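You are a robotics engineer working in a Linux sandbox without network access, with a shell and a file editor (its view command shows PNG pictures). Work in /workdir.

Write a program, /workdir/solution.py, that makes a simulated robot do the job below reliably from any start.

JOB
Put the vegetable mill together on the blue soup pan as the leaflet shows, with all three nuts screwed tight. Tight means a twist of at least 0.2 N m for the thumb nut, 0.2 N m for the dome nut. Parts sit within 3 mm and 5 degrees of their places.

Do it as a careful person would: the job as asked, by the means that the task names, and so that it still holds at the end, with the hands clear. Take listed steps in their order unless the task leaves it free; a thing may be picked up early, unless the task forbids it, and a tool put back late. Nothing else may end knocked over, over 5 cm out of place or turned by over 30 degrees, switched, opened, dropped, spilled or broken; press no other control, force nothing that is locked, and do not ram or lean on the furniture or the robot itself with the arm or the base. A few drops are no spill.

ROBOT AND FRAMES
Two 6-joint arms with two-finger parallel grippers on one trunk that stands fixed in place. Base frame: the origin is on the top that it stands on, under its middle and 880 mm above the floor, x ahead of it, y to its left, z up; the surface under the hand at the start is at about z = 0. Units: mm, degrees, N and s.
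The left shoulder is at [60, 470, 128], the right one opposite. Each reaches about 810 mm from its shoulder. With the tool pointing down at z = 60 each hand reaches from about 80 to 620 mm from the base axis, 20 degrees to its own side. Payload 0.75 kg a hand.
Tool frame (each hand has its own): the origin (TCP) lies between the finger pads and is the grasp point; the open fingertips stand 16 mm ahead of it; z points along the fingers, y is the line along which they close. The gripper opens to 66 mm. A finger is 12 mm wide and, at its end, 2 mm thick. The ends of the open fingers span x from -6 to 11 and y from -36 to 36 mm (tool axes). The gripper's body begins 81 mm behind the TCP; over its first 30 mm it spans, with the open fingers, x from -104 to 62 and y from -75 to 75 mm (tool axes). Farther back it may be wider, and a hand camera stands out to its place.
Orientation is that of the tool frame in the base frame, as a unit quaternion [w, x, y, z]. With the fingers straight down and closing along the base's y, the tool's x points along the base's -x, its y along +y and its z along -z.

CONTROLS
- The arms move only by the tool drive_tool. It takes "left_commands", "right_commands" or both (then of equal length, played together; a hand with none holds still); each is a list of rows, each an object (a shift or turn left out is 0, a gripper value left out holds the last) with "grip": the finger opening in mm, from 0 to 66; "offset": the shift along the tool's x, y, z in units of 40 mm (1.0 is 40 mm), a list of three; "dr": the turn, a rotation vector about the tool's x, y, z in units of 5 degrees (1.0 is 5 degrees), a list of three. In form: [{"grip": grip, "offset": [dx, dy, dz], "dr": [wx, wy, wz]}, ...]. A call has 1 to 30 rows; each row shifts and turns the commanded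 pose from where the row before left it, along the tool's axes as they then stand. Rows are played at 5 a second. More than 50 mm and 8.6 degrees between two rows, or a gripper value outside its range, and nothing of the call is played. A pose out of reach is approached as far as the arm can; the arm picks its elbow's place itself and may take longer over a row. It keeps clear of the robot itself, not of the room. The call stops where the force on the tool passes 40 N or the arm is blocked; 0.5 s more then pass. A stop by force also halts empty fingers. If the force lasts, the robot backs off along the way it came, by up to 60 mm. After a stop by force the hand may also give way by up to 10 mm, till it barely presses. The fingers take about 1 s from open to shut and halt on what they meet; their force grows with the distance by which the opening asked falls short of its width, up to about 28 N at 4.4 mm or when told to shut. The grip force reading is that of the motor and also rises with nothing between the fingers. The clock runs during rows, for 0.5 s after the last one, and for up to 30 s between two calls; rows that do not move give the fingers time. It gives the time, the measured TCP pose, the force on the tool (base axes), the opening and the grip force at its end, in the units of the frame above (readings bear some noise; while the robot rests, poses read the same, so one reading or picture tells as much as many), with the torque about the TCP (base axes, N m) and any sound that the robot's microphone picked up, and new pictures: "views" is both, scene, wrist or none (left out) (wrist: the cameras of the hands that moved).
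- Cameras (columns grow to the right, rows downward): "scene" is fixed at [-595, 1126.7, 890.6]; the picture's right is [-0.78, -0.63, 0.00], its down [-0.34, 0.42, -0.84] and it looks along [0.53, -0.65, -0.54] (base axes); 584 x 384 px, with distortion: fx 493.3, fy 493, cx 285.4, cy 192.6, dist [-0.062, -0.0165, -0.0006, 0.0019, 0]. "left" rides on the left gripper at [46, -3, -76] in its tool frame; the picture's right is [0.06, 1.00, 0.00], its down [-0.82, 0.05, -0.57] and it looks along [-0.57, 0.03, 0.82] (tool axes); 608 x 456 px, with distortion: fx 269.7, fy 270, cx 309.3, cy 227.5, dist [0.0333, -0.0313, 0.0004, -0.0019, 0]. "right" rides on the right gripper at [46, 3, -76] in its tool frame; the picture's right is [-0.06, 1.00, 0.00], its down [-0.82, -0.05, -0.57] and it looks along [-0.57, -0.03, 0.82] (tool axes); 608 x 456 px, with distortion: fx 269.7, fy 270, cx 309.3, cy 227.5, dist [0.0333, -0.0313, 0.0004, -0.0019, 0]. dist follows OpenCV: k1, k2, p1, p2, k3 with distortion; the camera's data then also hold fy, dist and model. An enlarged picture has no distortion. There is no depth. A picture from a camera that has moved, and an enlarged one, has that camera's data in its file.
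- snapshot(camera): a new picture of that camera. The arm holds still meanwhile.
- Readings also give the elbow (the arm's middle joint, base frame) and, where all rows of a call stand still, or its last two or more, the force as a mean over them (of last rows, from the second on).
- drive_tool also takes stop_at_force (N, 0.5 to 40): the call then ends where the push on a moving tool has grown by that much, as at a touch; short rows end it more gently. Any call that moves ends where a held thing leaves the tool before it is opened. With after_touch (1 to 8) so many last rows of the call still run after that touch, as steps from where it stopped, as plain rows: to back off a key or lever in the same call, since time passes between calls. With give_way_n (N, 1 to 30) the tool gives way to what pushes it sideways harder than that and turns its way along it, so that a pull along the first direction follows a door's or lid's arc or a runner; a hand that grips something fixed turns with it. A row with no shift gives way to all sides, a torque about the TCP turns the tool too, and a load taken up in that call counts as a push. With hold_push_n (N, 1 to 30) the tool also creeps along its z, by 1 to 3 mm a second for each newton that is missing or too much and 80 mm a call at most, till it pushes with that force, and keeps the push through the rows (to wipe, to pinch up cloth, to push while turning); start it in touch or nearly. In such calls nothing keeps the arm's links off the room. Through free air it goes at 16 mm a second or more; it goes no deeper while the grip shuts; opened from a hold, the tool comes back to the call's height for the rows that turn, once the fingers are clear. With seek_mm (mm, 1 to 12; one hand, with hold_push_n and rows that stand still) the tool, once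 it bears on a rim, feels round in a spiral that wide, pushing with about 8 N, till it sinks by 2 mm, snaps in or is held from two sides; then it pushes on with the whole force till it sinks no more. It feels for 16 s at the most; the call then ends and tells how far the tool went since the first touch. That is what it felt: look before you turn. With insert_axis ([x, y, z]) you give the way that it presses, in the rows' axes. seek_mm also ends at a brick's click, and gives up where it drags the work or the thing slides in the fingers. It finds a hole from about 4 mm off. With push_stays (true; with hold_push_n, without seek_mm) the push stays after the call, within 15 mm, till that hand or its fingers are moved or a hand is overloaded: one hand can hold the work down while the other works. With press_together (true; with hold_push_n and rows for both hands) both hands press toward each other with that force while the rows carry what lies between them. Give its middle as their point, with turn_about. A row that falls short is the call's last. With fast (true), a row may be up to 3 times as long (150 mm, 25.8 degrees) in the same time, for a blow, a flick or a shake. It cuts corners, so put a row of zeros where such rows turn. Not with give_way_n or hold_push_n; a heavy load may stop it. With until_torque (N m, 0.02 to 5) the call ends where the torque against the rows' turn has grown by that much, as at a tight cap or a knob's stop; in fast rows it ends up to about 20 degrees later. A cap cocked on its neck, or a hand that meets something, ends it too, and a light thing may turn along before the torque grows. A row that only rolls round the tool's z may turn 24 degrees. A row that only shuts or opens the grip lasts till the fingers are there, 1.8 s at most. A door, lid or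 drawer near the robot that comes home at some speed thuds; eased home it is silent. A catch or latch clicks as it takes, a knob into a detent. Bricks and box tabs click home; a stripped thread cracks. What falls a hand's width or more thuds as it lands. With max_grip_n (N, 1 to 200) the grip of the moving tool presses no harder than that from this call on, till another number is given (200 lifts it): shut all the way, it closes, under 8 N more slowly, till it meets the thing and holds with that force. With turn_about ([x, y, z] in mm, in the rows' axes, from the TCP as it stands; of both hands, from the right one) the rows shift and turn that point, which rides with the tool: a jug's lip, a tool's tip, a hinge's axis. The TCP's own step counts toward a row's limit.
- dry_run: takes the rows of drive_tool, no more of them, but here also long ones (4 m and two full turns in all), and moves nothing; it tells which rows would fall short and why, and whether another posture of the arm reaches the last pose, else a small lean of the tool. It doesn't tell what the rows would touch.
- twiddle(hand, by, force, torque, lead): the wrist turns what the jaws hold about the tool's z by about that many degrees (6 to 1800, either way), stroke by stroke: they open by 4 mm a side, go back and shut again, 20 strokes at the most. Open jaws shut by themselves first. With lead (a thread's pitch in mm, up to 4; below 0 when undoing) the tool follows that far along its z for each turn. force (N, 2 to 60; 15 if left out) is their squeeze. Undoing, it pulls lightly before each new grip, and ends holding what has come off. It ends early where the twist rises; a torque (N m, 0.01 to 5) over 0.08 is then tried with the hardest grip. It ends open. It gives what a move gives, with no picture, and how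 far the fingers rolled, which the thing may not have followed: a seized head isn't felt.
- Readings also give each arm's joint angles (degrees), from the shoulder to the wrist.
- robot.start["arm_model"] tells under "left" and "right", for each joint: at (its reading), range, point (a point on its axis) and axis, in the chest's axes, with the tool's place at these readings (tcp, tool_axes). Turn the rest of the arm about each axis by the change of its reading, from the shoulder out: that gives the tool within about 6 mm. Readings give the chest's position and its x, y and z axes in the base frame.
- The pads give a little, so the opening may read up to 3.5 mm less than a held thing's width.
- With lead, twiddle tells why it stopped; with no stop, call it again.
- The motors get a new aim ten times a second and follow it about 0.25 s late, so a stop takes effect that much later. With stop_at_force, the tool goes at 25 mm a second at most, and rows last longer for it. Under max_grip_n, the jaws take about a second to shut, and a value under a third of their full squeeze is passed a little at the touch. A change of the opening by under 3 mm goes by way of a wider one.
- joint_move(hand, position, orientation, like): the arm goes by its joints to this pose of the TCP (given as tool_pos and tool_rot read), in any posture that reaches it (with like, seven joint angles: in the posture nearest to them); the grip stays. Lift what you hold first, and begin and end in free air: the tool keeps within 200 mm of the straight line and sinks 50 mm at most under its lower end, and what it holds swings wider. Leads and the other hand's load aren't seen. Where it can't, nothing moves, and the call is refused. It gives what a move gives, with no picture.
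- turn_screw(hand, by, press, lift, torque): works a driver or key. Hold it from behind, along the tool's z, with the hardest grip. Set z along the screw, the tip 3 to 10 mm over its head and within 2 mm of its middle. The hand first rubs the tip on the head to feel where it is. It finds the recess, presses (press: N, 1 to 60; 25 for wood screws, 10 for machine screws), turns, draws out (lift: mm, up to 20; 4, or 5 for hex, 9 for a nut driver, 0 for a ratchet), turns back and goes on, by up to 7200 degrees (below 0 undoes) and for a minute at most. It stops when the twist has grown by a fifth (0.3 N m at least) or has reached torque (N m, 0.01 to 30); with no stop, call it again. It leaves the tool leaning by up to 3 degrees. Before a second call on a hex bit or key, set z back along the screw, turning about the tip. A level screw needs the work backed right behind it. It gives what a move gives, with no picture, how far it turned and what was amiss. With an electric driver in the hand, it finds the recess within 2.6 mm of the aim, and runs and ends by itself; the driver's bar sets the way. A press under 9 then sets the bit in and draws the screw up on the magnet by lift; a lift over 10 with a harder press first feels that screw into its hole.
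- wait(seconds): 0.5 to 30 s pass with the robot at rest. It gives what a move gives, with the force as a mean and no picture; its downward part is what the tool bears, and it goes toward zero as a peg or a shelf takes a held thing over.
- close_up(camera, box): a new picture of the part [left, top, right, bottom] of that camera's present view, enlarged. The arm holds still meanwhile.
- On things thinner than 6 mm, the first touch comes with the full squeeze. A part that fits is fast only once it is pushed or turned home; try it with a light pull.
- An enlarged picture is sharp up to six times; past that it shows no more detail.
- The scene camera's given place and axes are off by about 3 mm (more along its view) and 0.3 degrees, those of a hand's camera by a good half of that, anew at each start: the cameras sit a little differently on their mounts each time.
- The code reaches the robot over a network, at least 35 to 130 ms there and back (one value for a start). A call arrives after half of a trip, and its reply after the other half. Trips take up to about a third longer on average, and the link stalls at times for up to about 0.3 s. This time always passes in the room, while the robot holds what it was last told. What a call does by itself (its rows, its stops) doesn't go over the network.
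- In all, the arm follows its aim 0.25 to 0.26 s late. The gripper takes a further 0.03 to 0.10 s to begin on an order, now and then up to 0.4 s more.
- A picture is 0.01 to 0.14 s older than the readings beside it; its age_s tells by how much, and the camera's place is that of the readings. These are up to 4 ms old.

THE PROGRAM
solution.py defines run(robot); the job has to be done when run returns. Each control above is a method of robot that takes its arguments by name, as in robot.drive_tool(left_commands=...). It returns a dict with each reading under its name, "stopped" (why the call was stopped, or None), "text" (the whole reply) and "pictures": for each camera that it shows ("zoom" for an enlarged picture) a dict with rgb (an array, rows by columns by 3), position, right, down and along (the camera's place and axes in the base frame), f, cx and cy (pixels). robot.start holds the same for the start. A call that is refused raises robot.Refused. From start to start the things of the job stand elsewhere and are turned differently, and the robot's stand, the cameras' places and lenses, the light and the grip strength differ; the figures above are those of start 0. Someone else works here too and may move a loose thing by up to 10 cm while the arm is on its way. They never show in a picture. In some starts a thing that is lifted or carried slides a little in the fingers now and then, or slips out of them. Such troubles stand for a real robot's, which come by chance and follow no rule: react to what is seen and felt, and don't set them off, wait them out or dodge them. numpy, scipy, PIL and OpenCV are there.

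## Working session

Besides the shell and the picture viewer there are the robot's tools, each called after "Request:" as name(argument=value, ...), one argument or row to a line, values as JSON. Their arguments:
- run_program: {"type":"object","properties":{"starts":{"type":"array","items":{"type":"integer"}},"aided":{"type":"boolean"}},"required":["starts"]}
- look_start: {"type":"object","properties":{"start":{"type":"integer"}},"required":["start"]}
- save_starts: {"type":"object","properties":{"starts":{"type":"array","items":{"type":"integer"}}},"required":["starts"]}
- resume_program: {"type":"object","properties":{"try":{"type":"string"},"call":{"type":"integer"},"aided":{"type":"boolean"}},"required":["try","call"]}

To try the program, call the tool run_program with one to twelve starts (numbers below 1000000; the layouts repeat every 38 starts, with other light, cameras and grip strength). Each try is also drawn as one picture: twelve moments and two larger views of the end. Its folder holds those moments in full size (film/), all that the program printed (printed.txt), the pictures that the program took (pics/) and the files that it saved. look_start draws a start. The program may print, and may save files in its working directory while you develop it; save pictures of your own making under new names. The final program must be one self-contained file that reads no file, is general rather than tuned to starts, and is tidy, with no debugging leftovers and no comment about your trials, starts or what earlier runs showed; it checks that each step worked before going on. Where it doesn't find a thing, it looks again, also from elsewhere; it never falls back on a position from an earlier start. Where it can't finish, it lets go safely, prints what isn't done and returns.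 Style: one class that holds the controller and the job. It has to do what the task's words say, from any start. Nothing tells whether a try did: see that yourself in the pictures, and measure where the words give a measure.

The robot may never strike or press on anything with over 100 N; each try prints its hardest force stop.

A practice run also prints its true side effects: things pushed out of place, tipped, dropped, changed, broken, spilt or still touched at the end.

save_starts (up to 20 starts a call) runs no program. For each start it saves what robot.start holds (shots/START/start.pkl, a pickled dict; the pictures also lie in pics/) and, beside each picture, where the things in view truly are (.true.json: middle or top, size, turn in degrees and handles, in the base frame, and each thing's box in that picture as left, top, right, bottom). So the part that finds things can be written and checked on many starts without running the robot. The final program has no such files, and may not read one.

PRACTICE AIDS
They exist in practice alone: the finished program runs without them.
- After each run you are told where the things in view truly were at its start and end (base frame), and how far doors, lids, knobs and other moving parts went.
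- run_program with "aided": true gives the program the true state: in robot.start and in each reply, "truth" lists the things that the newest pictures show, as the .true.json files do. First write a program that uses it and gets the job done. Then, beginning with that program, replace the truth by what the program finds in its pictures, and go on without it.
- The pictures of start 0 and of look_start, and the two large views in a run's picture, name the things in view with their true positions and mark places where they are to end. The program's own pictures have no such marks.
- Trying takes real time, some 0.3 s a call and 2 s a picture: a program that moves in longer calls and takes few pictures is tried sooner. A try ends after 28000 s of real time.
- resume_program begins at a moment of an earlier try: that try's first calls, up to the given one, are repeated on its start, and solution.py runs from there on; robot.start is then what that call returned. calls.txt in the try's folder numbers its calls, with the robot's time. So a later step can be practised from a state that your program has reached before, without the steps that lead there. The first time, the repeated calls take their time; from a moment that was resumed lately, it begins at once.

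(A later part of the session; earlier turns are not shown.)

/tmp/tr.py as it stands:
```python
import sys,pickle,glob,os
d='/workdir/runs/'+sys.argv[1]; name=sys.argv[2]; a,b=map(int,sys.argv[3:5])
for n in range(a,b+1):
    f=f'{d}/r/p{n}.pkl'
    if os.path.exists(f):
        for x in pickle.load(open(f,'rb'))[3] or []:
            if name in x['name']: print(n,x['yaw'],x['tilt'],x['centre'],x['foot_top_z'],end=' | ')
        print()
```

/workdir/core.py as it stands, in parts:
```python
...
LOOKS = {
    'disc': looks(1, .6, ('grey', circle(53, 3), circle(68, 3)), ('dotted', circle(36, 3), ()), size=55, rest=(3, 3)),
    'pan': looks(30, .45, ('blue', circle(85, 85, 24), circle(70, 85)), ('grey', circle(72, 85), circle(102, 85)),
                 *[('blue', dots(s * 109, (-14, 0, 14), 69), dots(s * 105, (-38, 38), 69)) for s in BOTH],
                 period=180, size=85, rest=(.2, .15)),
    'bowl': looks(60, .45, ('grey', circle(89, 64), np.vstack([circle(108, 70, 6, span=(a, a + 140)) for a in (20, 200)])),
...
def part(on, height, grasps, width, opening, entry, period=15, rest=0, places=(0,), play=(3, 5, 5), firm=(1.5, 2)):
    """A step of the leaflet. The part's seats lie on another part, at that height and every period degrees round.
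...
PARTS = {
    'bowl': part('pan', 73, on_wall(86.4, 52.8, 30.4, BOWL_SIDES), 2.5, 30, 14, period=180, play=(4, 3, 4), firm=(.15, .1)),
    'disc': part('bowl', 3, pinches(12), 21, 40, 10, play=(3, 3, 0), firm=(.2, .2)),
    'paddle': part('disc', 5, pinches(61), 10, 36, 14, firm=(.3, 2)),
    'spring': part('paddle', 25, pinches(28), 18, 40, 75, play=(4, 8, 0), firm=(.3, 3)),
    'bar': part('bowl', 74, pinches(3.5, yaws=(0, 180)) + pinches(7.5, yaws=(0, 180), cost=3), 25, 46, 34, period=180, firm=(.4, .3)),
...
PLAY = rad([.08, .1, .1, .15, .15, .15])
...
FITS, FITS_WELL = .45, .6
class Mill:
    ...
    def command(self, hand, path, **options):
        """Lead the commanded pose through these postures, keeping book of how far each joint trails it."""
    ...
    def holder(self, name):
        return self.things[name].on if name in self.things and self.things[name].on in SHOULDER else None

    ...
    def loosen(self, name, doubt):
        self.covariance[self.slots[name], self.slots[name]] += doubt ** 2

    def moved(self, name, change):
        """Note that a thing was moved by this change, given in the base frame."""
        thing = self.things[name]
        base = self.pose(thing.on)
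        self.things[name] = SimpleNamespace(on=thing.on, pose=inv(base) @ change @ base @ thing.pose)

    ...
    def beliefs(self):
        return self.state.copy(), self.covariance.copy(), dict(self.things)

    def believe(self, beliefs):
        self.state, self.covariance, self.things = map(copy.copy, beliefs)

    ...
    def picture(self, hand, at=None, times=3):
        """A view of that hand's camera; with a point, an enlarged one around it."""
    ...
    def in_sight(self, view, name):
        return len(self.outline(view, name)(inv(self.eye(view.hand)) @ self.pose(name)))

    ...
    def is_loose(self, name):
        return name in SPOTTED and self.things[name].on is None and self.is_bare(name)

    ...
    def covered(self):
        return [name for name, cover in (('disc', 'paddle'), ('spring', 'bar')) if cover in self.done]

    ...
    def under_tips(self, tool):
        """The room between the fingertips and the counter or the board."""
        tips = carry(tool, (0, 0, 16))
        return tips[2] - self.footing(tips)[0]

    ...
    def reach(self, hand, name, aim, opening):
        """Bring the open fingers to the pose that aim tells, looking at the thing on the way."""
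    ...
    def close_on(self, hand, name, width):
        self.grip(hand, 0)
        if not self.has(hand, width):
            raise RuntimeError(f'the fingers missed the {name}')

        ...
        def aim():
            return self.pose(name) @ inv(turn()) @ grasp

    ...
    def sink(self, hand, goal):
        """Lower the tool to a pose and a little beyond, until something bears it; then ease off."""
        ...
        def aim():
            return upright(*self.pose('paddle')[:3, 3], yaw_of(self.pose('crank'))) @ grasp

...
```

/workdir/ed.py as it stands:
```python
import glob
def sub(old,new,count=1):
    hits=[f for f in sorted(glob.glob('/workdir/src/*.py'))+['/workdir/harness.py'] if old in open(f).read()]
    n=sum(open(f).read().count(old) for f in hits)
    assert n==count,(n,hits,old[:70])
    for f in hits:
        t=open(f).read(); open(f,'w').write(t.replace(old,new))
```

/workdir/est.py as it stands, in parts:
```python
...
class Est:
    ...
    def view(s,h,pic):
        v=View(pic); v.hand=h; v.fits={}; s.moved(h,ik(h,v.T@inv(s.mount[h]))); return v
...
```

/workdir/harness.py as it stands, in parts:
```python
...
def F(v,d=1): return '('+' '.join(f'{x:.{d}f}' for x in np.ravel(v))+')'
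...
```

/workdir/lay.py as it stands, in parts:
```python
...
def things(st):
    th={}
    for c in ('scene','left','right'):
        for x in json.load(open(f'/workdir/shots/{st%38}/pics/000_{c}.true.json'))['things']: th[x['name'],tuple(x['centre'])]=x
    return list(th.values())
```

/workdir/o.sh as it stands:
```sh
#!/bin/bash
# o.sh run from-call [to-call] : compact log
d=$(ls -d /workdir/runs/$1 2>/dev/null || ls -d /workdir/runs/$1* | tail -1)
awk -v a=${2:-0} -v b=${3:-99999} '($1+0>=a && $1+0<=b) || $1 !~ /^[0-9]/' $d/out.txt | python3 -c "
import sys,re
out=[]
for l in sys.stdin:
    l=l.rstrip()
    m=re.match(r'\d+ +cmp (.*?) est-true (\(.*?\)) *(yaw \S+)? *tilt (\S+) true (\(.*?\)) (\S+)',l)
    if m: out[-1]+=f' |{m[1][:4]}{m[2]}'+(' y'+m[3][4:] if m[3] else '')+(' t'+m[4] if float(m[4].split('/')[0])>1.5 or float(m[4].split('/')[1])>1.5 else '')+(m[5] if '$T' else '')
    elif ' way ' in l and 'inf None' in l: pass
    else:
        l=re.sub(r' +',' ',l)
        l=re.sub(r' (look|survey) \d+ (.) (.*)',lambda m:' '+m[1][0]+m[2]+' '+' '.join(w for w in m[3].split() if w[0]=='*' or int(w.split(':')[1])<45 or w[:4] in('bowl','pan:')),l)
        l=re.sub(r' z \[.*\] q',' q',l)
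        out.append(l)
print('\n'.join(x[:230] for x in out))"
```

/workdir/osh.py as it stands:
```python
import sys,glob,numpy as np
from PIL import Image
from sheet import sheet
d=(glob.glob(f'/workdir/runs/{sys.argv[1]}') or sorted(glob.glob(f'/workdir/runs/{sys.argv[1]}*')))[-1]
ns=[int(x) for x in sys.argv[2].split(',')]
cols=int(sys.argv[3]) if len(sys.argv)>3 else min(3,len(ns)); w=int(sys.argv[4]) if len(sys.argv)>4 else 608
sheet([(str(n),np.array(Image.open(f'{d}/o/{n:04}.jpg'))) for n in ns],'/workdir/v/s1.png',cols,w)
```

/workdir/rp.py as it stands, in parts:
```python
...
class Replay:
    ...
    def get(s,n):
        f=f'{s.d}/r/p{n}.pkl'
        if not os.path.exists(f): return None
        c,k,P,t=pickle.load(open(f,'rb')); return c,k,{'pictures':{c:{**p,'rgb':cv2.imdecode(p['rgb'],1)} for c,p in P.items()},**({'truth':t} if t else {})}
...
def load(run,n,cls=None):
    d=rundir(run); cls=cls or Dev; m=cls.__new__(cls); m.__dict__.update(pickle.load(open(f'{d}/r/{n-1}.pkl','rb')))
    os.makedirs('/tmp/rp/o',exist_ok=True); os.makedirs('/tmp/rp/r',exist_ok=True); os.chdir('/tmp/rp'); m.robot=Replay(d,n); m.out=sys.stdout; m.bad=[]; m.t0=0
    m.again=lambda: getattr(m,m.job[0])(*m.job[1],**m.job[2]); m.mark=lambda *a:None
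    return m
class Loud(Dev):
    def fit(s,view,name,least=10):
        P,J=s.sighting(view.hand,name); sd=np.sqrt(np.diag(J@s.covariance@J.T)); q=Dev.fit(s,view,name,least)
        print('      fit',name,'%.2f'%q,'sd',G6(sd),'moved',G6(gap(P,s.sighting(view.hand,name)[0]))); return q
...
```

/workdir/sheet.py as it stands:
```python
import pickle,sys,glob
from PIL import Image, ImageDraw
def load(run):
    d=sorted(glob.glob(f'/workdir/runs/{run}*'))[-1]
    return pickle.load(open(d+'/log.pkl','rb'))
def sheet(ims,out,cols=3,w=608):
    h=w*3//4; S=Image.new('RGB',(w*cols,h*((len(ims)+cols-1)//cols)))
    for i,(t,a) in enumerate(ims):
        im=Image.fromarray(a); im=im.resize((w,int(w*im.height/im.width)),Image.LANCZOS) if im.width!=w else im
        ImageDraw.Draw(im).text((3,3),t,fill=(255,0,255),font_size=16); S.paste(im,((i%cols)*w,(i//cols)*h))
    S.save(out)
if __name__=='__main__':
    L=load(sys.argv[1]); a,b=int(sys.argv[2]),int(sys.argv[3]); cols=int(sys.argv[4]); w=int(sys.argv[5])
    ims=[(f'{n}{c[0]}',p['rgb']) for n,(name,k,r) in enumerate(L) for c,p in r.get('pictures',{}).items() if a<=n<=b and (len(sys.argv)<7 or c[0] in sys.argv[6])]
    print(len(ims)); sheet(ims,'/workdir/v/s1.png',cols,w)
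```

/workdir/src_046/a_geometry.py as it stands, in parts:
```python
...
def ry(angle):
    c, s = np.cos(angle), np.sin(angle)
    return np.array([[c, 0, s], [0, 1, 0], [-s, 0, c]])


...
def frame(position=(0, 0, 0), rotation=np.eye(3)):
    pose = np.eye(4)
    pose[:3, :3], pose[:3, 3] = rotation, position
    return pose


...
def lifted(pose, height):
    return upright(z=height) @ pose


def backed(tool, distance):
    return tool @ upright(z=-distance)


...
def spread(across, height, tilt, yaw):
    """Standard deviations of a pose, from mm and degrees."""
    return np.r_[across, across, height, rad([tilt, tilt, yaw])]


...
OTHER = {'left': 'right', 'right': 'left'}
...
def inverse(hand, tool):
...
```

```bash
cd /workdir; ./o.sh 047_start41 79 200 | cut -c1-200 | grep -v " way " | head -70
```

```text
79 sl bowl:67 boar:12 padd:10 *pan:74 |pan(0.3 0.8 0.1) y-1
79 STEP fit_bowl try 0 clock 162 cpu 31
80 route l (320 560 95) q (41 -7 131 -34 66 28) 0.1s
82 ll *bowl:73 |bowl(4.7 0.3 0.5) y-0
84 ll *bowl:77 |bowl(4.4 -0.3 0.8) y-1
86 ll *bowl:77 |bowl(4.4 -0.3 0.9) y-1 t1.6/0
87 settle 0 (-0.4 -0.4 0.4 -0.1 0.1 0.0)
88 closed bowl 2.2
90 ll *bowl:76 |bowl(3.1 -0.3 3.8) y-1 t2.0/1
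90 INHAND bowl (0.2 0.6 1.4 -0.5 0.5 -2.1)
90 route l (440 258 208) q (-20 34 52 -23 118 38) 0.0s
92 ll *pan:47 *bowl:68 |bowl(-2.3 5.6 20.0) y-1 t1.0/2 |pan(0.3 1.4 0.3) y0
94 settle 2 (0.1 0.9 -1.0 -0.1 0.0 0.2)
95 ll *bowl:69 *pan:48 |bowl(-1.0 3.4 20.1) y-0 t0.4/3 |pan(-0.1 1.3 0.3) y0
97 settle 2 (-0.9 -0.6 0.6 -0.2 0.1 -0.1)
98 ll *bowl:71 *pan:51 |bowl(-1.4 2.9 21.5) y-1 t0.3/3 |pan(-0.5 1.3 0.4) y0
99 settle 1 (0.2 -0.5 -1.0 -0.2 0.2 0.1)
103 SINK (-0.7 0.1 10.9 -0.4 -0.2 -0.4) 12.4/-0 11.4/5 11.0/7
104 ll *bowl:68 |bowl(0.6 1.3 13.1) y-0 t2.1/1
104 TROUBLE the bowl does not go home @ ['fit_bowl', 'install', 'place']
105 STEP fit_bowl try 1 clock 193 cpu 35
105 seated bowl False (-1.2 -1.1 32.3 -0.5 1.3 0.8)
105 route l (436 259 209) q (-21 34 52 -22 119 36) 0.0s
107 ll *pan:52 *bowl:71 |bowl(-4.4 4.4 18.5) y-0 t0.4/3 |pan(0.4 2.2 0.5) y1
108 settle 1 (0.1 -0.6 -2.1 0.3 0.9 -0.3)
109 ll *bowl:71 *pan:62 |bowl(-3.1 3.7 20.2) y-0 t1.0/4 |pan(0.5 2.3 0.7) y1
110 settle 1 (-1.1 0.1 1.3 -0.0 -0.5 -0.0)
111 ll *bowl:71 *pan:56 |bowl(-1.5 4.3 13.5) y-1 t1.0/2 |pan(0.6 2.0 0.7) y1
115 settle 4 (0.6 0.1 -1.4 0.0 -0.1 0.1)
121 SINK (0.0 -0.1 8.0 -0.2 0.1 0.2) 13.2/-0 9.9/0 8.2/4 8.1/3 7.8/8
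122 ll *bowl:69 |bowl(-0.0 1.6 11.4) y-0 t1.8/1
122 TROUBLE the bowl does not go home @ ['fit_bowl', 'install', 'place']
123 STEP fit_bowl try 2 clock 210 cpu 38
123 seated bowl False (-0.4 -3.6 30.2 -0.2 0.8 1.2)
123 route l (437 260 210) q (-21 34 51 -21 120 35) 0.0s
125 ll *pan:54 *bowl:67 |bowl(-2.8 4.9 16.8) y-1 t0.9/3 |pan(1.1 2.0 0.9) y1
126 settle 1 (0.2 -1.8 -2.3 0.3 0.7 0.2)
127 ll *bowl:67 *pan:62 |bowl(-2.1 4.0 17.3) y-1 t0.7/3 |pan(1.2 2.0 1.0) y1
128 settle 1 (-0.0 -0.6 0.7 -0.1 0.1 -0.2)
129 ll *bowl:71 *pan:79 |bowl(-1.2 3.6 12.5) y-1 t0.7/2 |pan(4.1 1.0 1.5) y2 t2.4/0
134 settle 5 (0.7 0.1 0.9 -0.1 -0.0 0.1)
139 SINK (-1.4 0.5 11.5 -0.0 -0.3 0.0) 15.4/4 12.1/-1 12.1/4 11.4/7
140 ll *bowl:69 |bowl(2.1 -1.8 17.3) y-2 t6.5/4
140 TROUBLE the bowl does not go home @ ['fit_bowl', 'install', 'place']
141 STEP fit_bowl try 3 clock 225 cpu 41
141 seated bowl False (-7.7 -6.8 32.5 -1.7 5.3 1.7)
141 route l (435 259 212) q (-23 35 47 -17 123 32) 0.0s
143 ll *pan:61 *bowl:67 |bowl(-1.2 7.9 19.4) y0 t4.3/5 |pan(4.7 2.1 1.7) y-0 t2.7/0
144 settle 1 (-1.3 -1.2 -4.6 0.3 0.3 0.3)
145 ll *bowl:64 *pan:67 |bowl(0.3 4.7 11.8) y0 t2.4/2 |pan(4.7 2.1 1.9) y-0 t2.7/0
146 settle 1 (-0.6 -0.8 1.1 -0.4 -0.1 -0.2)
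147 ll *bowl:69 *pan:69 |bowl(1.1 4.0 9.2) y-0 t2.7/1 |pan(4.7 2.1 2.0) y-0 t2.7/0
149 settle 2 (0.3 0.4 -0.4 -0.2 -0.3 -0.0)
158 SINK (0.0 -0.0 4.0 -0.4 0.0 -0.1) 14.8/-1 12.0/-2 10.0/-1 9.5/-2 7.7/-2 6.4/0 5.2/2 3.9/11
159 ll *bowl:72 |bowl(1.3 2.6 7.0) y-1 t2.7/0
163 ll *bowl:73 dome:0 |bowl(-1.0 2.8 5.3) y-0 t2.2/0
163 seated bowl False (-0.8 0.2 3.3 0.7 1.1 -0.3)
164 route l (459 269 177) q (-18 35 55 -21 113 -136) 0.0s
166 ll *bowl:67 pan:86 |bowl(0.8 1.0 5.0) y-0 t2.3/0
168 ll *bowl:72 pan:84 |bowl(1.4 0.7 5.0) y-0 t2.3/0
170 ll *bowl:72 |bowl(1.6 0.6 5.3) y-0 t2.3/0
174 settle 3 (-0.4 0.1 -1.3 0.2 0.5 -0.2)
175 closed bowl 2.5
177 ll pan:69 *bowl:46 |bowl(1.5 1.0 4.5) y-0 t3.1/1
177 INHAND bowl (3.9 -1.3 -3.1 -1.9 -0.1 -1.6)
177 route l (438 254 216) q (-21 33 52 -23 118 -143) 0.0s
179 ll *bowl:63 *pan:70 |bowl(-1.6 -0.5 9.9) y0 |pan(5.1 0.1 2.6) y-1 t2.4/0
180 settle 1 (0.2 -0.5 3.4 -0.3 -0.2 -0.0)
181 ll *bowl:69 *pan:65 |bowl(1.4 0.8 8.3) y0 t2.7/1 |pan(5.2 0.0 2.7) y-1 t2.4/0
182 settle 1 (-1.9 0.3 2.2 0.1 -0.0 -0.1)
```

```bash
cd /workdir; python3 osh.py 047_start41 90,92,98,104,111,122,147,159,163 3 560; grep -A8 "INHAND bowl" runs/047_start46/out.txt | grep cmp | cut -c1-110;  python3 /tmp/tr.py 047_start41 bowl 88 200 | head -40; python3 /tmp/tr.py 047_start41 pan 88 200 | uniq -f1 | head
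```

```text
52      cmp bowl est-true (-2.6 2.2 3.8) yaw 2 tilt 1.5/2 true (363 274 156) 89.0
52      cmp pan est-true (-3.8 2.3 0.1) yaw -0 tilt 0.1/0 true (360 270 0) -90.0
54      cmp bowl est-true (-3.2 1.0 1.0) yaw 3 tilt 0.3/1 true (360 269 114) 87.0
54      cmp pan est-true (-3.6 2.1 0.1) yaw -0 tilt 0.1/0 true (360 270 0) -90.0
90 -175.0 1 [373.0, 504.0, 89.0] [41.0, 138.0] | 
92 90.0 2 [413.0, 215.0, 190.0] [135.0, 245.0] | 
95 91.0 3 [407.0, 220.0, 149.0] [93.0, 205.0] | 
98 91.0 3 [404.0, 219.0, 131.0] [74.0, 188.0] | 
104 91.0 1 [403.0, 220.0, 121.0] [71.0, 171.0] | 
107 91.0 3 [408.0, 215.0, 190.0] [134.0, 247.0] | 
109 91.0 4 [406.0, 220.0, 151.0] [92.0, 209.0] | 
111 92.0 2 [404.0, 221.0, 135.0] [82.0, 188.0] | 
122 92.0 1 [405.0, 221.0, 121.0] [71.0, 171.0] | 
125 92.0 3 [408.0, 219.0, 192.0] [137.0, 248.0] | 
127 92.0 3 [407.0, 218.0, 152.0] [95.0, 209.0] | 
129 92.0 2 [406.0, 220.0, 136.0] [83.0, 189.0] | 
140 94.0 4 [405.0, 221.0, 129.0] [71.0, 188.0] | 
143 95.0 5 [412.0, 215.0, 194.0] [135.0, 253.0] | 
145 90.0 2 [405.0, 215.0, 151.0] [99.0, 204.0] | 
147 90.0 1 [405.0, 217.0, 138.0] [88.0, 189.0] | 
159 90.0 0 [405.0, 218.0, 120.0] [73.0, 167.0] | 
163 90.0 0 [405.0, 218.0, 120.0] [73.0, 167.0] | 
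166 90.0 0 [405.0, 218.0, 120.0] [73.0, 167.0] | 
168 90.0 0 [405.0, 218.0, 120.0] [73.0, 167.0] | 
170 90.0 0 [405.0, 218.0, 120.0] [73.0, 167.0] | 
177 88.0 1 [408.0, 218.0, 160.0] [111.0, 210.0] | 
179 89.0 1 [406.0, 216.0, 205.0] [154.0, 255.0] | 
181 89.0 1 [406.0, 217.0, 162.0] [112.0, 212.0] | 
183 89.0 1 [404.0, 219.0, 141.0] [90.0, 191.0] | 
194 89.0 0 [404.0, 219.0, 120.0] [73.0, 167.0] | 
198 89.0 0 [404.0, 219.0, 120.0] [73.0, 167.0] | 
90 -90.0 0 [360.0, 220.0, 43.0] [0.0, 85.0] | 90 -90.0 0 [644.0, 426.0, 47.0] [38.0, 56.0] | 
92 -90.0 0 [360.0, 220.0, 43.0] [0.0, 85.0] | 92 -90.0 0 [644.0, 314.0, 47.0] [38.0, 56.0] | 92 -90.0 0 [644.0, 426.0, 47.0] [38.0, 56.0] | 
95 -90.0 0 [360.0, 220.0, 43.0] [0.0, 85.0] | 95 -90.0 0 [644.0, 314.0, 47.0] [38.0, 56.0] | 95 -90.0 0 [644.0, 426.0, 47.0] [38.0, 56.0] | 
98 -90.0 0 [360.0, 220.0, 43.0] [0.0, 85.0] | 98 -90.0 0 [644.0, 314.0, 47.0] [38.0, 56.0] | 98 -90.0 0 [644.0, 426.0, 47.0] [38.0, 56.0] | 
104 -90.0 0 [360.0, 220.0, 43.0] [0.0, 85.0] | 104 -90.0 0 [644.0, 314.0, 47.0] [38.0, 56.0] | 104 -90.0 0 [644.0, 426.0, 47.0] [38.0, 56.0] | 
107 -90.0 0 [360.0, 220.0, 43.0] [0.0, 85.0] | 107 -90.0 0 [644.0, 314.0, 47.0] [38.0, 56.0] | 107 -90.0 0 [644.0, 426.0, 47.0] [38.0, 56.0] | 
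109 -90.0 0 [360.0, 220.0, 43.0] [0.0, 85.0] | 109 -90.0 0 [644.0, 314.0, 47.0] [38.0, 56.0] | 109 -90.0 0 [644.0, 426.0, 47.0] [38.0, 56.0] | 
111 -90.0 0 [360.0, 220.0, 43.0] [0.0, 85.0] | 111 -90.0 0 [644.0, 314.0, 47.0] [38.0, 56.0] | 111 -90.0 0 [644.0, 426.0, 47.0] [38.0, 56.0] | 
122 -90.0 0 [360.0, 220.0, 43.0] [0.0, 85.0] | 122 -90.0 0 [644.0, 314.0, 47.0] [38.0, 56.0] | 122 -90.0 0 [644.0, 426.0, 47.0] [38.0, 56.0] | 
125 -90.0 0 [360.0, 220.0, 43.0] [0.0, 85.0] | 125 -90.0 0 [644.0, 314.0, 47.0] [38.0, 56.0] | 125 -90.0 0 [644.0, 426.0, 47.0] [38.0, 56.0] | 
```

View /workdir/v/s1.png

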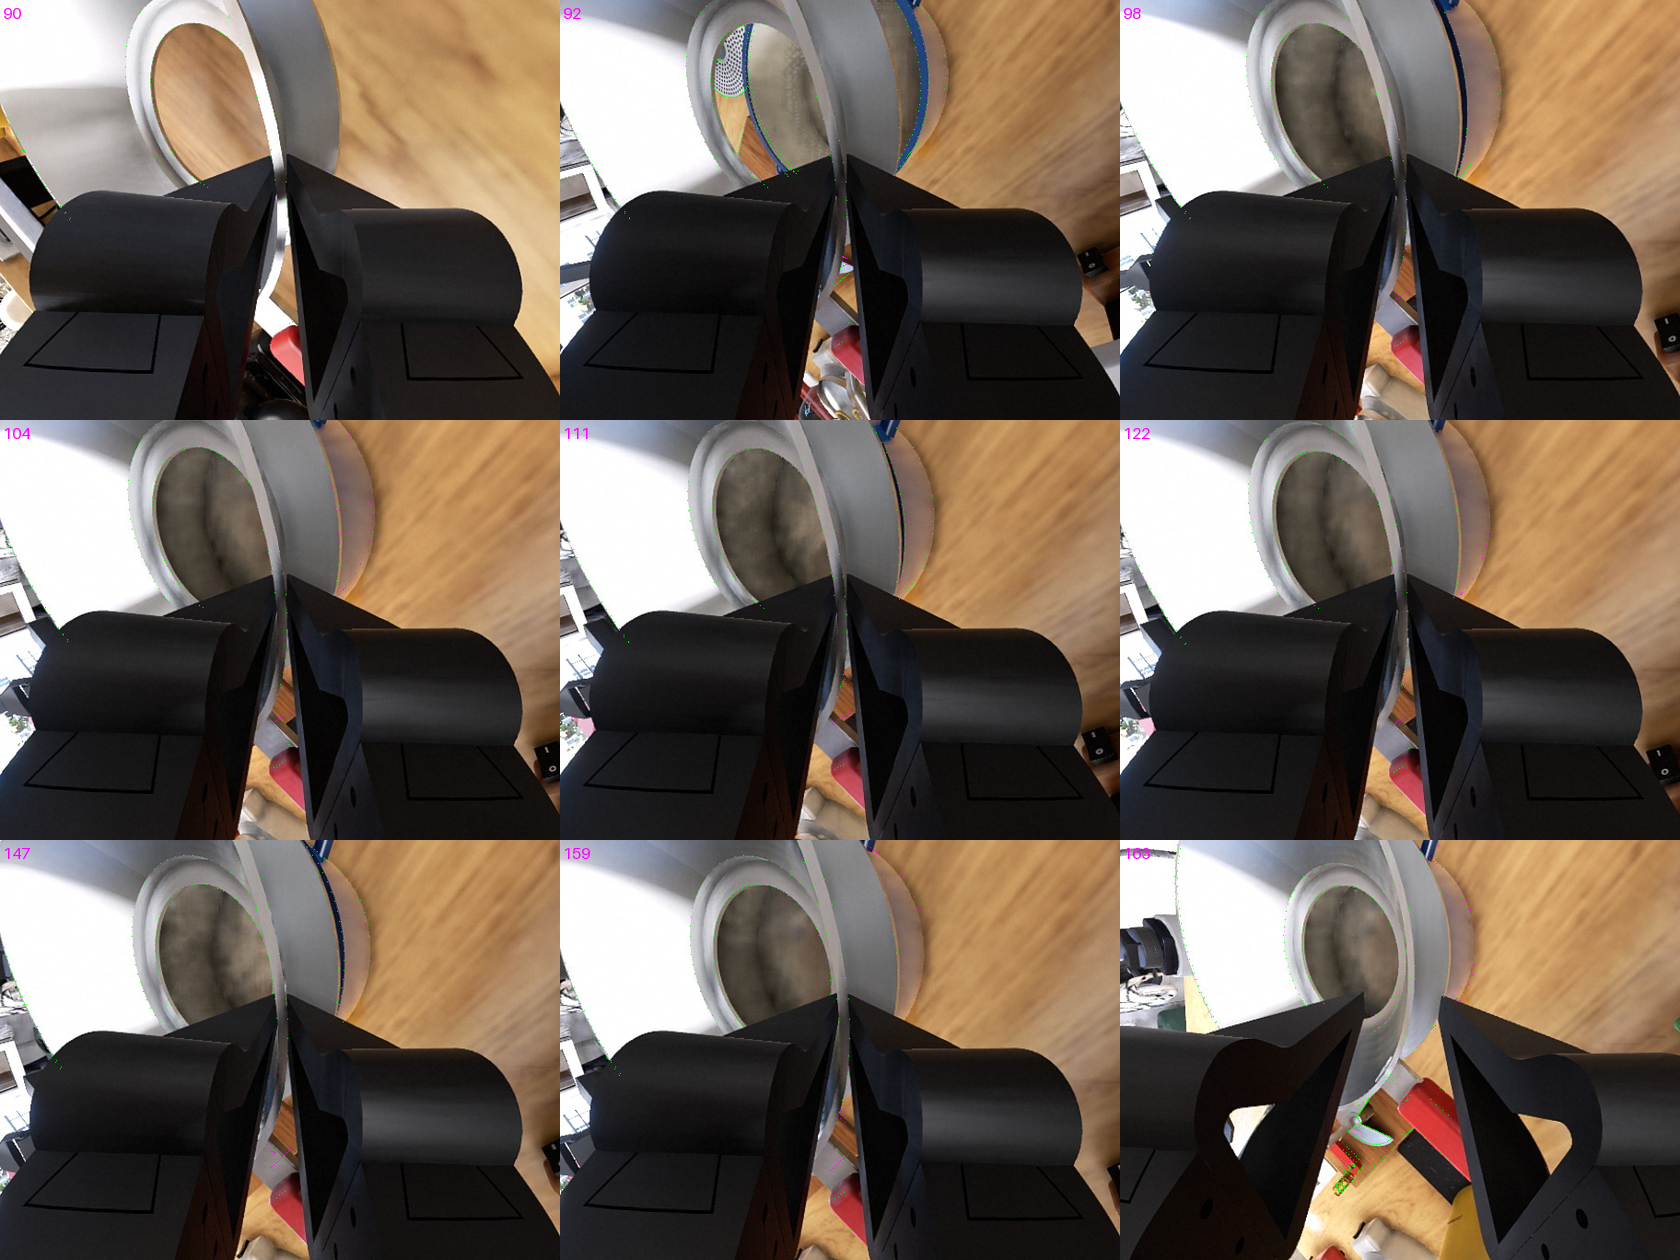

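```bash
cd /workdir; python3 rp.py 047_start41 92 v | cut -c1-150; cat > /tmp/a.py <<'E'
import sys; sys.path.insert(0,'/workdir')
from rp import *
for k in (2,4,6):
    m=load(sys.argv[1],int(sys.argv[2]),Loud if len(sys.argv)>3 else Dev); h=m.job[1][0]; sl=m.slots[h][16:22]
    m.covariance[sl,sl]+=(k*PLAY)**2; print('k',k); m.again(); print(F(deg(m.state[sl]),2))
E
python3 /tmp/a.py 047_start41 92 | cut -c1-150; python3 rp.py 047_start51 633 v | cut -c1-130 | awk '$3>0.3 || $1!="fit"' | head -40
```

```text
      fit pan 0.41 sd (2.2 2.1 1.4 0.3 0.3 0.3) moved (0.0 0.0 0.0 0.0 0.0 0.0)
      fit pan 0.47 sd (3.0 2.9 1.4 0.3 0.3 3.0) moved (1.6 5.5 4.1 -0.0 -0.3 1.5)
      fit pan 0.46 sd (6.4 6.4 1.5 0.5 0.5 9.0) moved (1.0 6.4 3.8 0.4 0.0 2.8)
      fit bowl 0.68 sd (0.4 0.4 0.5 0.5 0.5 0.6) moved (-0.0 0.1 -0.1 -0.1 0.1 -0.1)
      fit bowl 0.68 sd (2.0 2.0 1.6 2.1 2.1 3.1) moved (-0.1 0.2 -0.2 -0.1 0.1 0.5)
      fit bowl 0.68 sd (6.0 6.0 4.5 6.0 6.0 9.0) moved (-0.1 0.2 -0.2 -0.1 0.1 0.6)
      fit disc 0.75 sd (1.7 1.8 1.5 0.3 0.3 7.3) moved (-2.3 2.5 1.0 0.1 0.1 -0.1)
      fit board 0.58 sd (1.4 1.2 1.2 0.2 0.2 0.2) moved (2.0 0.6 -1.0 -0.0 -0.1 -0.2)
92   look 92 l *pan:47 *bowl:68 disc:75 boar:58
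92      cmp bowl est-true (-2.3 5.6 20.0) yaw -1 tilt 1.0/2 true (370 215 135) 90.0
92      cmp pan est-true (0.3 1.4 0.3) yaw 0 tilt 0.2/0 true (360 220 0) -90.0
[]
k 2
92   look 92 l *pan:47 *bowl:68 disc:70 boar:75
92      cmp bowl est-true (-4.5 3.5 16.7) yaw -1 tilt 1.0/2 true (370 215 135) 90.0
92      cmp pan est-true (-1.3 0.6 0.1) yaw -2 tilt 0.1/0 true (360 220 0) -90.0
(-0.10 0.47 0.10 0.18 -0.64 -0.01)
k 4
92   look 92 l *pan:64 *bowl:69 disc:71 boar:70
92      cmp bowl est-true (-6.0 1.7 13.3) yaw -1 tilt 1.5/2 true (370 215 135) 90.0
92      cmp pan est-true (-3.2 -0.9 0.2) yaw 0 tilt 0.4/0 true (360 220 0) -90.0
(-0.33 0.99 0.34 0.28 -0.68 -0.90)
k 6
92   look 92 l *pan:62 *bowl:68 disc:0 boar:74
92      cmp bowl est-true (-5.6 2.9 13.1) yaw -1 tilt 1.7/2 true (370 215 135) 90.0
92      cmp pan est-true (-2.4 0.8 0.1) yaw -2 tilt 0.2/0 true (360 220 0) -90.0
(-0.36 1.20 0.10 0.47 -0.46 -0.91)
      fit crank 0.62 sd (1.5 2.3 3.5 3.1 3.1 7.5) moved (3.8 3.8 -4.5 0.4 0.2 -6.0)
      fit paddle 0.36 sd (0.9 1.0 1.0 0.6 0.6 1.0) moved (0.0 0.0 0.0 0.0 0.0 0.0)
      fit crank 0.36 sd (1.6 2.2 3.5 3.1 3.1 7.5) moved (0.0 0.0 0.0 0.0 0.0 0.0)
      fit paddle 0.82 sd (1.5 2.2 3.5 0.7 0.7 7.5) moved (5.2 -3.2 -8.9 0.0 -0.3 15.4)
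      fit paddle 0.33 sd (1.7 2.1 3.5 0.7 0.7 7.5) moved (0.0 0.0 0.0 0.0 0.0 0.0)
      fit paddle 0.50 sd (2.0 1.9 3.5 0.7 0.7 7.5) moved (1.5 1.1 -5.2 -0.2 0.1 -17.0)
      fit paddle 0.50 sd (2.2 1.7 3.5 0.7 0.7 7.5) moved (1.2 1.7 -5.0 -0.1 0.4 -2.3)
      fit paddle 0.48 sd (2.3 1.6 3.5 0.7 0.7 7.5) moved (0.8 2.0 -5.1 -0.1 0.3 12.6)
      fit paddle 0.49 sd (2.4 1.6 3.5 0.7 0.7 7.5) moved (0.3 2.5 -4.7 -0.1 0.6 27.6)
      fit paddle 0.32 sd (2.3 2.0 3.5 0.7 0.7 7.5) moved (0.0 0.0 0.0 0.0 0.0 0.0)
      fit paddle 0.34 sd (2.0 2.4 3.5 0.7 0.7 7.5) moved (0.0 0.0 0.0 0.0 0.0 0.0)
      fit crank 0.36 sd (2.0 2.6 3.5 3.1 3.1 7.5) moved (0.0 0.0 0.0 0.0 0.0 0.0)
      fit crank 0.32 sd (2.1 2.5 3.5 3.1 3.1 7.5) moved (0.0 0.0 0.0 0.0 0.0 0.0)
      fit paddle 0.33 sd (2.2 2.1 3.5 0.7 0.7 7.5) moved (0.0 0.0 0.0 0.0 0.0 0.0)
      fit paddle 0.59 sd (2.4 1.7 3.5 0.7 0.7 7.5) moved (-4.8 -2.9 -14.2 -2.1 -0.3 -10.0)
      fit paddle 0.59 sd (2.4 1.6 3.5 0.7 0.7 7.5) moved (-3.8 -4.1 -14.1 -2.1 -0.6 4.9)
      fit paddle 0.42 sd (2.3 1.7 3.5 0.7 0.7 7.5) moved (0.0 0.0 0.0 0.0 0.0 0.0)
      fit paddle 0.36 sd (2.1 1.8 3.5 0.7 0.7 7.5) moved (0.0 0.0 0.0 0.0 0.0 0.0)
      fit paddle 0.36 sd (1.6 2.1 3.5 0.6 0.7 7.5) moved (0.0 0.0 0.0 0.0 0.0 0.0)
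      fit crank 0.43 sd (1.6 2.3 3.5 3.1 3.1 7.5) moved (0.0 0.0 0.0 0.0 0.0 0.0)
      fit paddle 0.81 sd (1.4 2.2 3.5 0.6 0.7 7.5) moved (3.1 -5.4 -8.5 0.1 -0.4 -14.5)
      fit bowl 0.37 sd (0.9 1.0 1.1 0.2 0.2 0.2) moved (0.0 0.0 0.0 0.0 0.0 0.0)
      fit paddle 0.35 sd (0.9 1.0 1.0 0.6 0.6 1.0) moved (0.0 0.0 0.0 0.0 0.0 0.0)
      fit nut 1 0.40 sd (1.1 0.9 1.3 0.3 0.4 0.6) moved (0.0 0.0 0.0 0.0 0.0 0.0)
      fit dome 0.40 sd (0.7 0.8 1.2 0.9 0.9 2.0) moved (0.0 0.0 0.0 0.0 0.0 0.0)
      fit crank 0.62 sd (0.6 0.4 0.8 0.3 0.4 0.2) moved (0.3 0.1 0.1 -0.0 -0.0 -0.0)
      fit nut 2 0.27 sd (0.9 0.8 0.9 0.5 0.5 0.9) moved (0.0 0.0 0.0 0.0 0.0 0.0)
      fit bowl 0.41 sd (0.9 1.0 1.1 0.6 0.5 5.0) moved (0.0 0.0 0.0 0.0 0.0 0.0)
      fit bar 0.39 sd (1.1 1.2 1.1 0.6 0.5 5.0) moved (0.0 0.0 0.0 0.0 0.0 0.0)
      fit bowl 0.31 sd (0.9 1.1 1.1 0.6 0.5 5.0) moved (0.0 0.0 0.0 0.0 0.0 0.0)
      fit bar 0.37 sd (1.1 1.2 1.1 0.6 0.5 5.0) moved (0.0 0.0 0.0 0.0 0.0 0.0)
      fit bowl 0.34 sd (0.9 1.1 1.1 0.6 0.5 5.0) moved (0.0 0.0 0.0 0.0 0.0 0.0)
      fit bowl 0.33 sd (1.0 1.1 1.1 0.6 0.5 5.0) moved (0.0 0.0 0.0 0.0 0.0 0.0)
      fit bowl 0.41 sd (1.1 1.1 1.1 0.6 0.5 5.0) moved (0.0 0.0 0.0 0.0 0.0 0.0)
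      fit bowl 0.35 sd (1.2 1.1 1.1 0.6 0.5 5.0) moved (0.0 0.0 0.0 0.0 0.0 0.0)
      fit bowl 0.50 sd (1.3 1.1 1.1 0.6 0.6 5.0) moved (-3.0 0.7 -1.2 -0.9 -1.0 0.3)
      fit bowl 0.47 sd (1.4 1.1 1.1 0.6 0.6 5.0) moved (-3.3 0.2 -1.4 -0.7 -1.0 -0.8)
      fit bowl 0.37 sd (1.4 1.1 1.1 0.5 0.6 5.0) moved (0.0 0.0 0.0 0.0 0.0 0.0)
      fit bowl 0.48 sd (1.5 1.1 1.1 0.5 0.6 5.0) moved (-4.2 -1.1 -0.3 -0.1 -1.0 2.0)
      fit bowl 0.47 sd (1.5 1.2 1.1 0.5 0.6 5.0) moved (-4.7 -2.2 -0.8 -0.3 -0.5 10.6)
```

```bash
cd /workdir; nproc; cp -r src src_047; cat > /tmp/e1.py <<'E'
import sys; sys.path.insert(0,'/workdir')
from ed import sub
# tie the arm first
sub('''    def find_turn(self, view, name, pace, *riders):''','''    def tie(self, view, name):
        """Fit a big thing first. If it fits poorly, the arm may be farther off than is thought: loaded, or newly posed."""
        before, best, slots = self.beliefs(), (0, 0, self.beliefs()), self.slots[view.hand][16:22]
        for slack in (0, 3, 7, 7):
            self.covariance[slots, slots] += (slack * PLAY) ** 2
            quality = self.fit(view, name, 25)
            if quality >= (FITS_WELL if slack else FITS):
                best = max(best, (quality - .012 * slack, quality, self.beliefs()), key=lambda entry: entry[0])
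            self.believe(before)
            if best[0] > 1.1 * FITS_WELL:
                break
        self.believe(best[2])
        view.fits[name] = best[1]
        return best[1] >= FITS_WELL

    def find_turn(self, view, name, pace, *riders):''')
sub('''        view = self.picture(hand)
        if 'crank' in names and 'crank' in self.done:
''','''        view = self.picture(hand)
        counts = {name: self.in_sight(view, name) for name in self.things if name in names or name not in self.covered()}
        count, big = max((counts.get(name, 0) * (not self.holder(name)), name) for name in ('pan', 'bowl', 'board'))
        found = {big: True} if count >= 60 and self.tie(view, big) else {}
        if 'crank' in names and 'crank' in self.done:
''')
sub('''        counts = {name: self.in_sight(view, name) for name in self.things if name in names or name not in self.covered()}
        found = {}
        for name in sorted(counts, key=lambda name: -counts[name] * (1 if name in names else 2)):
''','''        for name in sorted(set(counts) - set(found), key=lambda name: (-counts[name] * (1 if name in names else 2), name)):
''')
E
python3 /tmp/e1.py; python3 rp.py 047_start41 92,95,98 | cut -c1-150;  python3 rp.py 047_start51 633 v | cut -c1-130 | head -20; cat t_held.py | head -30; cat build.py
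```

```text
2
92   look 92 l *pan:79 *bowl:68 disc:39 boar:0
92      cmp bowl est-true (-2.1 3.0 8.4) yaw 1 tilt 2.2/2 true (370 215 135) 90.0
92      cmp pan est-true (0.0 1.5 0.1) yaw -2 tilt 0.2/0 true (360 220 0) -90.0
[]
95   look 95 l *pan:76 *bowl:69
95      cmp bowl est-true (-3.4 2.5 12.1) yaw 2 tilt 2.7/3 true (364 219 93) 91.0
95      cmp pan est-true (-0.1 1.6 0.3) yaw 0 tilt 0.3/0 true (360 220 0) -90.0
[]
98   look 98 l *bowl:71 *pan:51
98      cmp bowl est-true (-1.4 2.9 21.5) yaw -1 tilt 0.3/3 true (361 218 74) 91.0
98      cmp pan est-true (-0.5 1.3 0.4) yaw 0 tilt 0.4/0 true (360 220 0) -90.0
[]
      fit bowl 0.68 sd (1.6 2.1 3.4 0.3 0.4 0.3) moved (-1.4 5.0 -7.6 0.6 0.6 0.3)
      fit crank 0.63 sd (1.1 1.1 1.0 3.1 3.1 7.5) moved (0.7 -0.5 1.0 -0.0 -0.1 0.2)
      fit paddle 0.83 sd (0.7 0.6 0.6 0.5 0.5 1.0) moved (0.7 -0.3 -0.7 0.2 0.1 -0.2)
      fit paddle 0.84 sd (0.6 0.4 0.5 0.2 0.3 0.3) moved (0.3 -0.2 -0.2 0.0 0.0 0.0)
      fit nut 1 0.72 sd (0.4 0.5 0.6 0.2 0.2 0.5) moved (-0.2 -0.2 -0.1 0.2 0.1 -0.0)
      fit dome 0.47 sd (0.5 0.6 0.8 0.8 0.8 1.7) moved (-0.0 0.1 1.5 -0.7 -0.6 -0.1)
      fit bar 0.70 sd (0.4 0.4 0.4 0.1 0.1 0.1) moved (0.2 0.4 -0.1 0.0 -0.1 0.1)
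      fit nut 2 0.62 sd (0.5 0.5 0.5 0.4 0.5 0.9) moved (0.3 -0.4 0.8 -0.0 0.1 0.1)
      fit crank 0.63 sd (0.5 0.3 0.5 0.3 0.3 0.2) moved (-0.1 0.0 0.2 -0.0 0.1 0.0)
      fit pan 0.62 sd (0.7 0.7 0.3 0.1 0.1 0.2) moved (-1.1 0.6 -0.0 0.0 0.0 0.2)
633   look 633 r bowl:68 *cran:63 padd:84 nut1:72 dome:47 bar:70 nut2:62 pan:62
633      cmp crank est-true (1.5 3.4 8.1) yaw 1 tilt 5.5/6 true (353 295 151) -120.0
[]
from rp import *
import io,collections
res=collections.defaultdict(list)
for r in sys.argv[1:]:
    log={int(l.split()[2]):l for l in open(rundir(r)+'/out.txt') if len(l.split())>2 and l.split()[1]=='look'}
    for n in marks(r):
        m=load(r,n)
        if m.job[0]!='look': continue
        names=m.job[1][1:]; name=names[0]
        if len(names)<2 or not m.holder(name) or name=='spring': continue
        row=[]
        for mode in (0,1):
            m=load(r,n); m.out=io.StringIO()
            if mode==0:
                h=m.holder; real=Mill.track
                def track(view,nm,m=m):
                    m.holder=lambda x:None
                    try: return real(m,view,nm)
                    finally: del m.holder
                m.track=track
            m.flush=lambda *a:None
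            m.again()
            B=m.true(name)[0]; W=m.true(names[1])[0]
            if B is None or W is None: break
            row.append((m.pose(name)[:3,3]-B[:3,3])-(m.pose(names[1])[:3,3]-W[:3,3]))
        if len(row)==2:
            res[name.rstrip(' 12')].append([norm(row[0][:2]),norm(row[1][:2]),abs(row[0][2]),abs(row[1][2])])
            if norm(row[0]-row[1])>1: print(r[-2:],n,name,F(row[0]),F(row[1]))
for k,v in res.items(): print(k,len(v),np.mean(v,0).round(2),np.max(v,0).round(1))
import sys
ORDER=('a_geometry','b_shapes','c_vision','c2_parts','d_control','e_looking','f_planning','g_job')
def source():
    out=''
    for f in ORDER:
        t=open(f'/workdir/src/{f}.py').read().rstrip('\n')
        out+=t+('\n\n' if f in('d_control','e_looking','f_planning') else '\n\n\n')
    return out.rstrip('\n')+'\n'
if __name__=='__main__':
    s=source(); open('/workdir/core.py','w').write(s)
    if len(sys.argv)>1 and sys.argv[1]=='final': open('/workdir/solution.py','w').write(s)
    else: open('/workdir/solution.py','w').write(s+'\n\nOPT=dict('+','.join(sys.argv[1:])+')\n'+open('/workdir/harness.py').read())
```

```bash
cd /workdir; sed -n '/^def frame/,/^def wrapped/p' src/a_geometry.py | grep -A2 "^def" | grep -v '^--' | head -60; cat > /tmp/e2.py <<'E'
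import sys; sys.path.insert(0,'/workdir')
from ed import sub
sub('''        """Fit a thing that may have shifted, ever more loosely until it fits well; coils half fit in many ways."""
        before, best = self.beliefs(), (0, 0, None)
        firm = PARTS[name].firm if name in self.done else LOOKS[name].rest if self.things[name].on is None else (1.5, 2)
        enough = .82 if name == 'spring' or self.holder(name) else FITS_WELL
        for slack in (0, 0, 0, .7, .7, .7, .7, 2) if name == 'spring' else (0, 1, 3):
            self.loosen(name, slack * spread(2, *np.minimum(firm, (1.5, 2)), 3))
            quality = self.fit(view, name)
            best = max(best, (quality - .04 * slack, quality, self.beliefs()), key=lambda entry: entry[0])
            self.believe(before)
            if quality >= enough:
                break
''','''        """Fit a thing that may have shifted, ever more loosely until it fits well; coils half fit in many ways.
        A held part may also have swung round the line between the pads."""
        before, best, hand = self.beliefs(), (0, 0, None), self.holder(name)
        firm = PARTS[name].firm if name in self.done else LOOKS[name].rest if self.things[name].on is None else (1.5, 2)
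        firm = np.minimum(firm, (1.5, .3 if name == 'paddle' and 'bar' in self.done else 2))
        enough = .82 if name == 'spring' or hand else FITS_WELL
        slacks = (0, 0, 0, .7, .7, .7, .7, 2) if name == 'spring' else (0, 1, 3)
        for slack, swing in [*product(slacks, [0]), *product([2] if hand else [], (10, -10, 20, -20, 32, -32))]:
            if swing == 10 and best[1] >= FITS_WELL:
                break
            if swing:
                pads = backed(self.tool(hand), -9)
                self.moved(name, pads @ frame((0, 0, 0), ry(rad(swing))) @ inv(pads))
            self.loosen(name, slack * spread(2, *firm, 3))
            quality = self.fit(view, name)
            best = max(best, (quality - .04 * slack, quality, self.beliefs()), key=lambda entry: entry[0])
            self.believe(before)
            if quality >= enough:
                break
''')
sub('''        if 'spring' in names and self.is_loose('spring'):
''','''        if 'paddle' in names and 'bar' in self.done and not self.load(hand):
            self.find_turn(view, 'paddle', 15)
        if 'spring' in names and self.is_loose('spring'):
''')
sub('''            best = max(best, (quality, self.beliefs()), key=lambda option: option[0])
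            self.believe(before)
            if riders''','''            best = max(best, (quality + .04 * (angle == 0), self.beliefs()), key=lambda option: option[0])
            self.believe(before)
            if riders''')
sub('''            self.loosen('paddle', spread(.3, .1, .7, 20))
''','')
sub('''(1 - kept ** 2) * PLAY ** 2''','''(1 - kept ** 2) * (PLAY * (3 if self.load(hand) == 'bowl' else 1)) ** 2''')
# fingertips on the counter
sub('''        self.reach(hand, name, aim, part.opening)
        if self.under_tips(aim()) < 2:
            self.sink(hand, aim())
''','''        spare = max(0, 2.5 - min(self.under_tips(aim() @ frame((x, 0, 0))) for x in (-6, 6)))
        self.reach(hand, name, lambda: lifted(aim(), spare), part.opening)
        if spare > .5:
            self.sink(hand, aim())
''')
sub('''            now = self.tool(hand)
            miss = now[:3, 3] - tool[:3, 3]
''','''            now = self.tool(hand)
            if self.arms[hand].push > 18 and now[2, 3] > tool[2, 3]:
                tool = lifted(tool, now[2, 3] - tool[2, 3] + 2)
            miss = now[:3, 3] - tool[:3, 3]
''')
sub('''    def keep_post(self, hand):
        """Bring a waiting hand back if it has crept away, and take the pull off its joints."""
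''','''    def relax(self, hand):
        """Take the pull off the joints, so that they do not creep on."""
        self.command(hand, [inverse(hand, self.arms[hand].command) - self.arms[hand].lag])

    def keep_post(self, hand):
        """Bring a waiting hand back if it has crept away."""
''')
sub('''            self.command(hand, [inverse(hand, arm.command) - arm.lag])
''','''            self.relax(hand)
''')
sub('''            self.keep_post(OTHER[hand])
            if dome and''','''            self.relax(hand)
            self.keep_post(OTHER[hand])
            if dome and''')
sub('''            self.close_on(hand, 'dome', PARTS['dome'].width)
''','''            self.relax(hand)
            self.close_on(hand, 'dome', PARTS['dome'].width)
''')
E
python3 /tmp/e2.py; python3 rp.py 047_start61 601,605,666,669 | cut -c1-150;  python3 rp.py 047_start71 520 | cut -c1-130
```

```text
def frame(position=(0, 0, 0), rotation=np.eye(3)):
    pose = np.eye(4)
    pose[:3, :3], pose[:3, 3] = rotation, position
def upright(x=0, y=0, z=0, yaw=0):
    return frame((x, y, z), rz(rad(yaw)))

def step(change):
    """The pose of a shift and a rotation vector."""
    return frame(change[:3], cv2.Rodrigues(np.array(change[3:], float))[0])
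def gap(a, b):
    """The step that leads from pose a to pose b, in a's axes."""
    return np.r_[(b[:3, 3] - a[:3, 3]) @ a[:3, :3], Rotation.from_matrix(a[:3, :3].T @ b[:3, :3]).as_rotvec()]
def carry(pose, points):
    return np.asarray(points, float) @ pose[:3, :3].T + pose[:3, 3]

def lifted(pose, height):
    return upright(z=height) @ pose

def backed(tool, distance):
    return tool @ upright(z=-distance)

def yaw_of(pose):
    return deg(np.arctan2(pose[1, 0], pose[0, 0]))

def level(pose):
    """The pose as seen from above: on the counter and without its tilt."""
    return upright(*pose[:2, 3], 0, yaw_of(pose))
def wrapped(angle, period=360):
602   look 601 l *bowl:90 *padd:82 pan:70 bar:85 boar:75
602   look 602 l *bowl:101 *padd:88
602      cmp bowl est-true (2.8 15.7 0.2) yaw 1 tilt 0.1/0 true (358 172 73) 90.0
602      cmp paddle est-true (2.1 14.9 -0.8) yaw 1 tilt 0.1/0 true (358 172 81) -100.0
[]
606   look 605 l *bowl:90 *padd:84 bar:79 nut2:80 nut1:75
606   look 606 l *bowl:96 *padd:82
606      cmp bowl est-true (2.8 15.0 0.2) yaw 1 tilt 0.1/0 true (358 172 73) 90.0
606      cmp paddle est-true (2.1 14.1 -0.3) yaw 1 tilt 1.0/0 true (358 172 81) -100.0
[]
666   look 666 l bowl:96 bar:70 nut2:79 *cran:63 nut1:78
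666      cmp crank est-true (7.8 15.6 23.5) yaw 1 tilt 17.5/18 true (347 166 156) 176.0
[]
669   look 669 l bowl:99 bar:68 nut1:83 nut2:79 *cran:61 *padd:76
669      cmp crank est-true (8.4 14.9 23.5) yaw 1 tilt 17.5/17 true (347 165 190) 176.0
669      cmp paddle est-true (3.8 13.5 -0.3) yaw -80 tilt 6.0/0 true (358 172 81) -100.0
[]
520   look 520 l bowl:82 padd:95 *cran:67 bar:82
520      cmp crank est-true (1.0 -1.9 16.8) yaw -0 tilt 13.0/13 true (358 323 152) -126.0
[]
```

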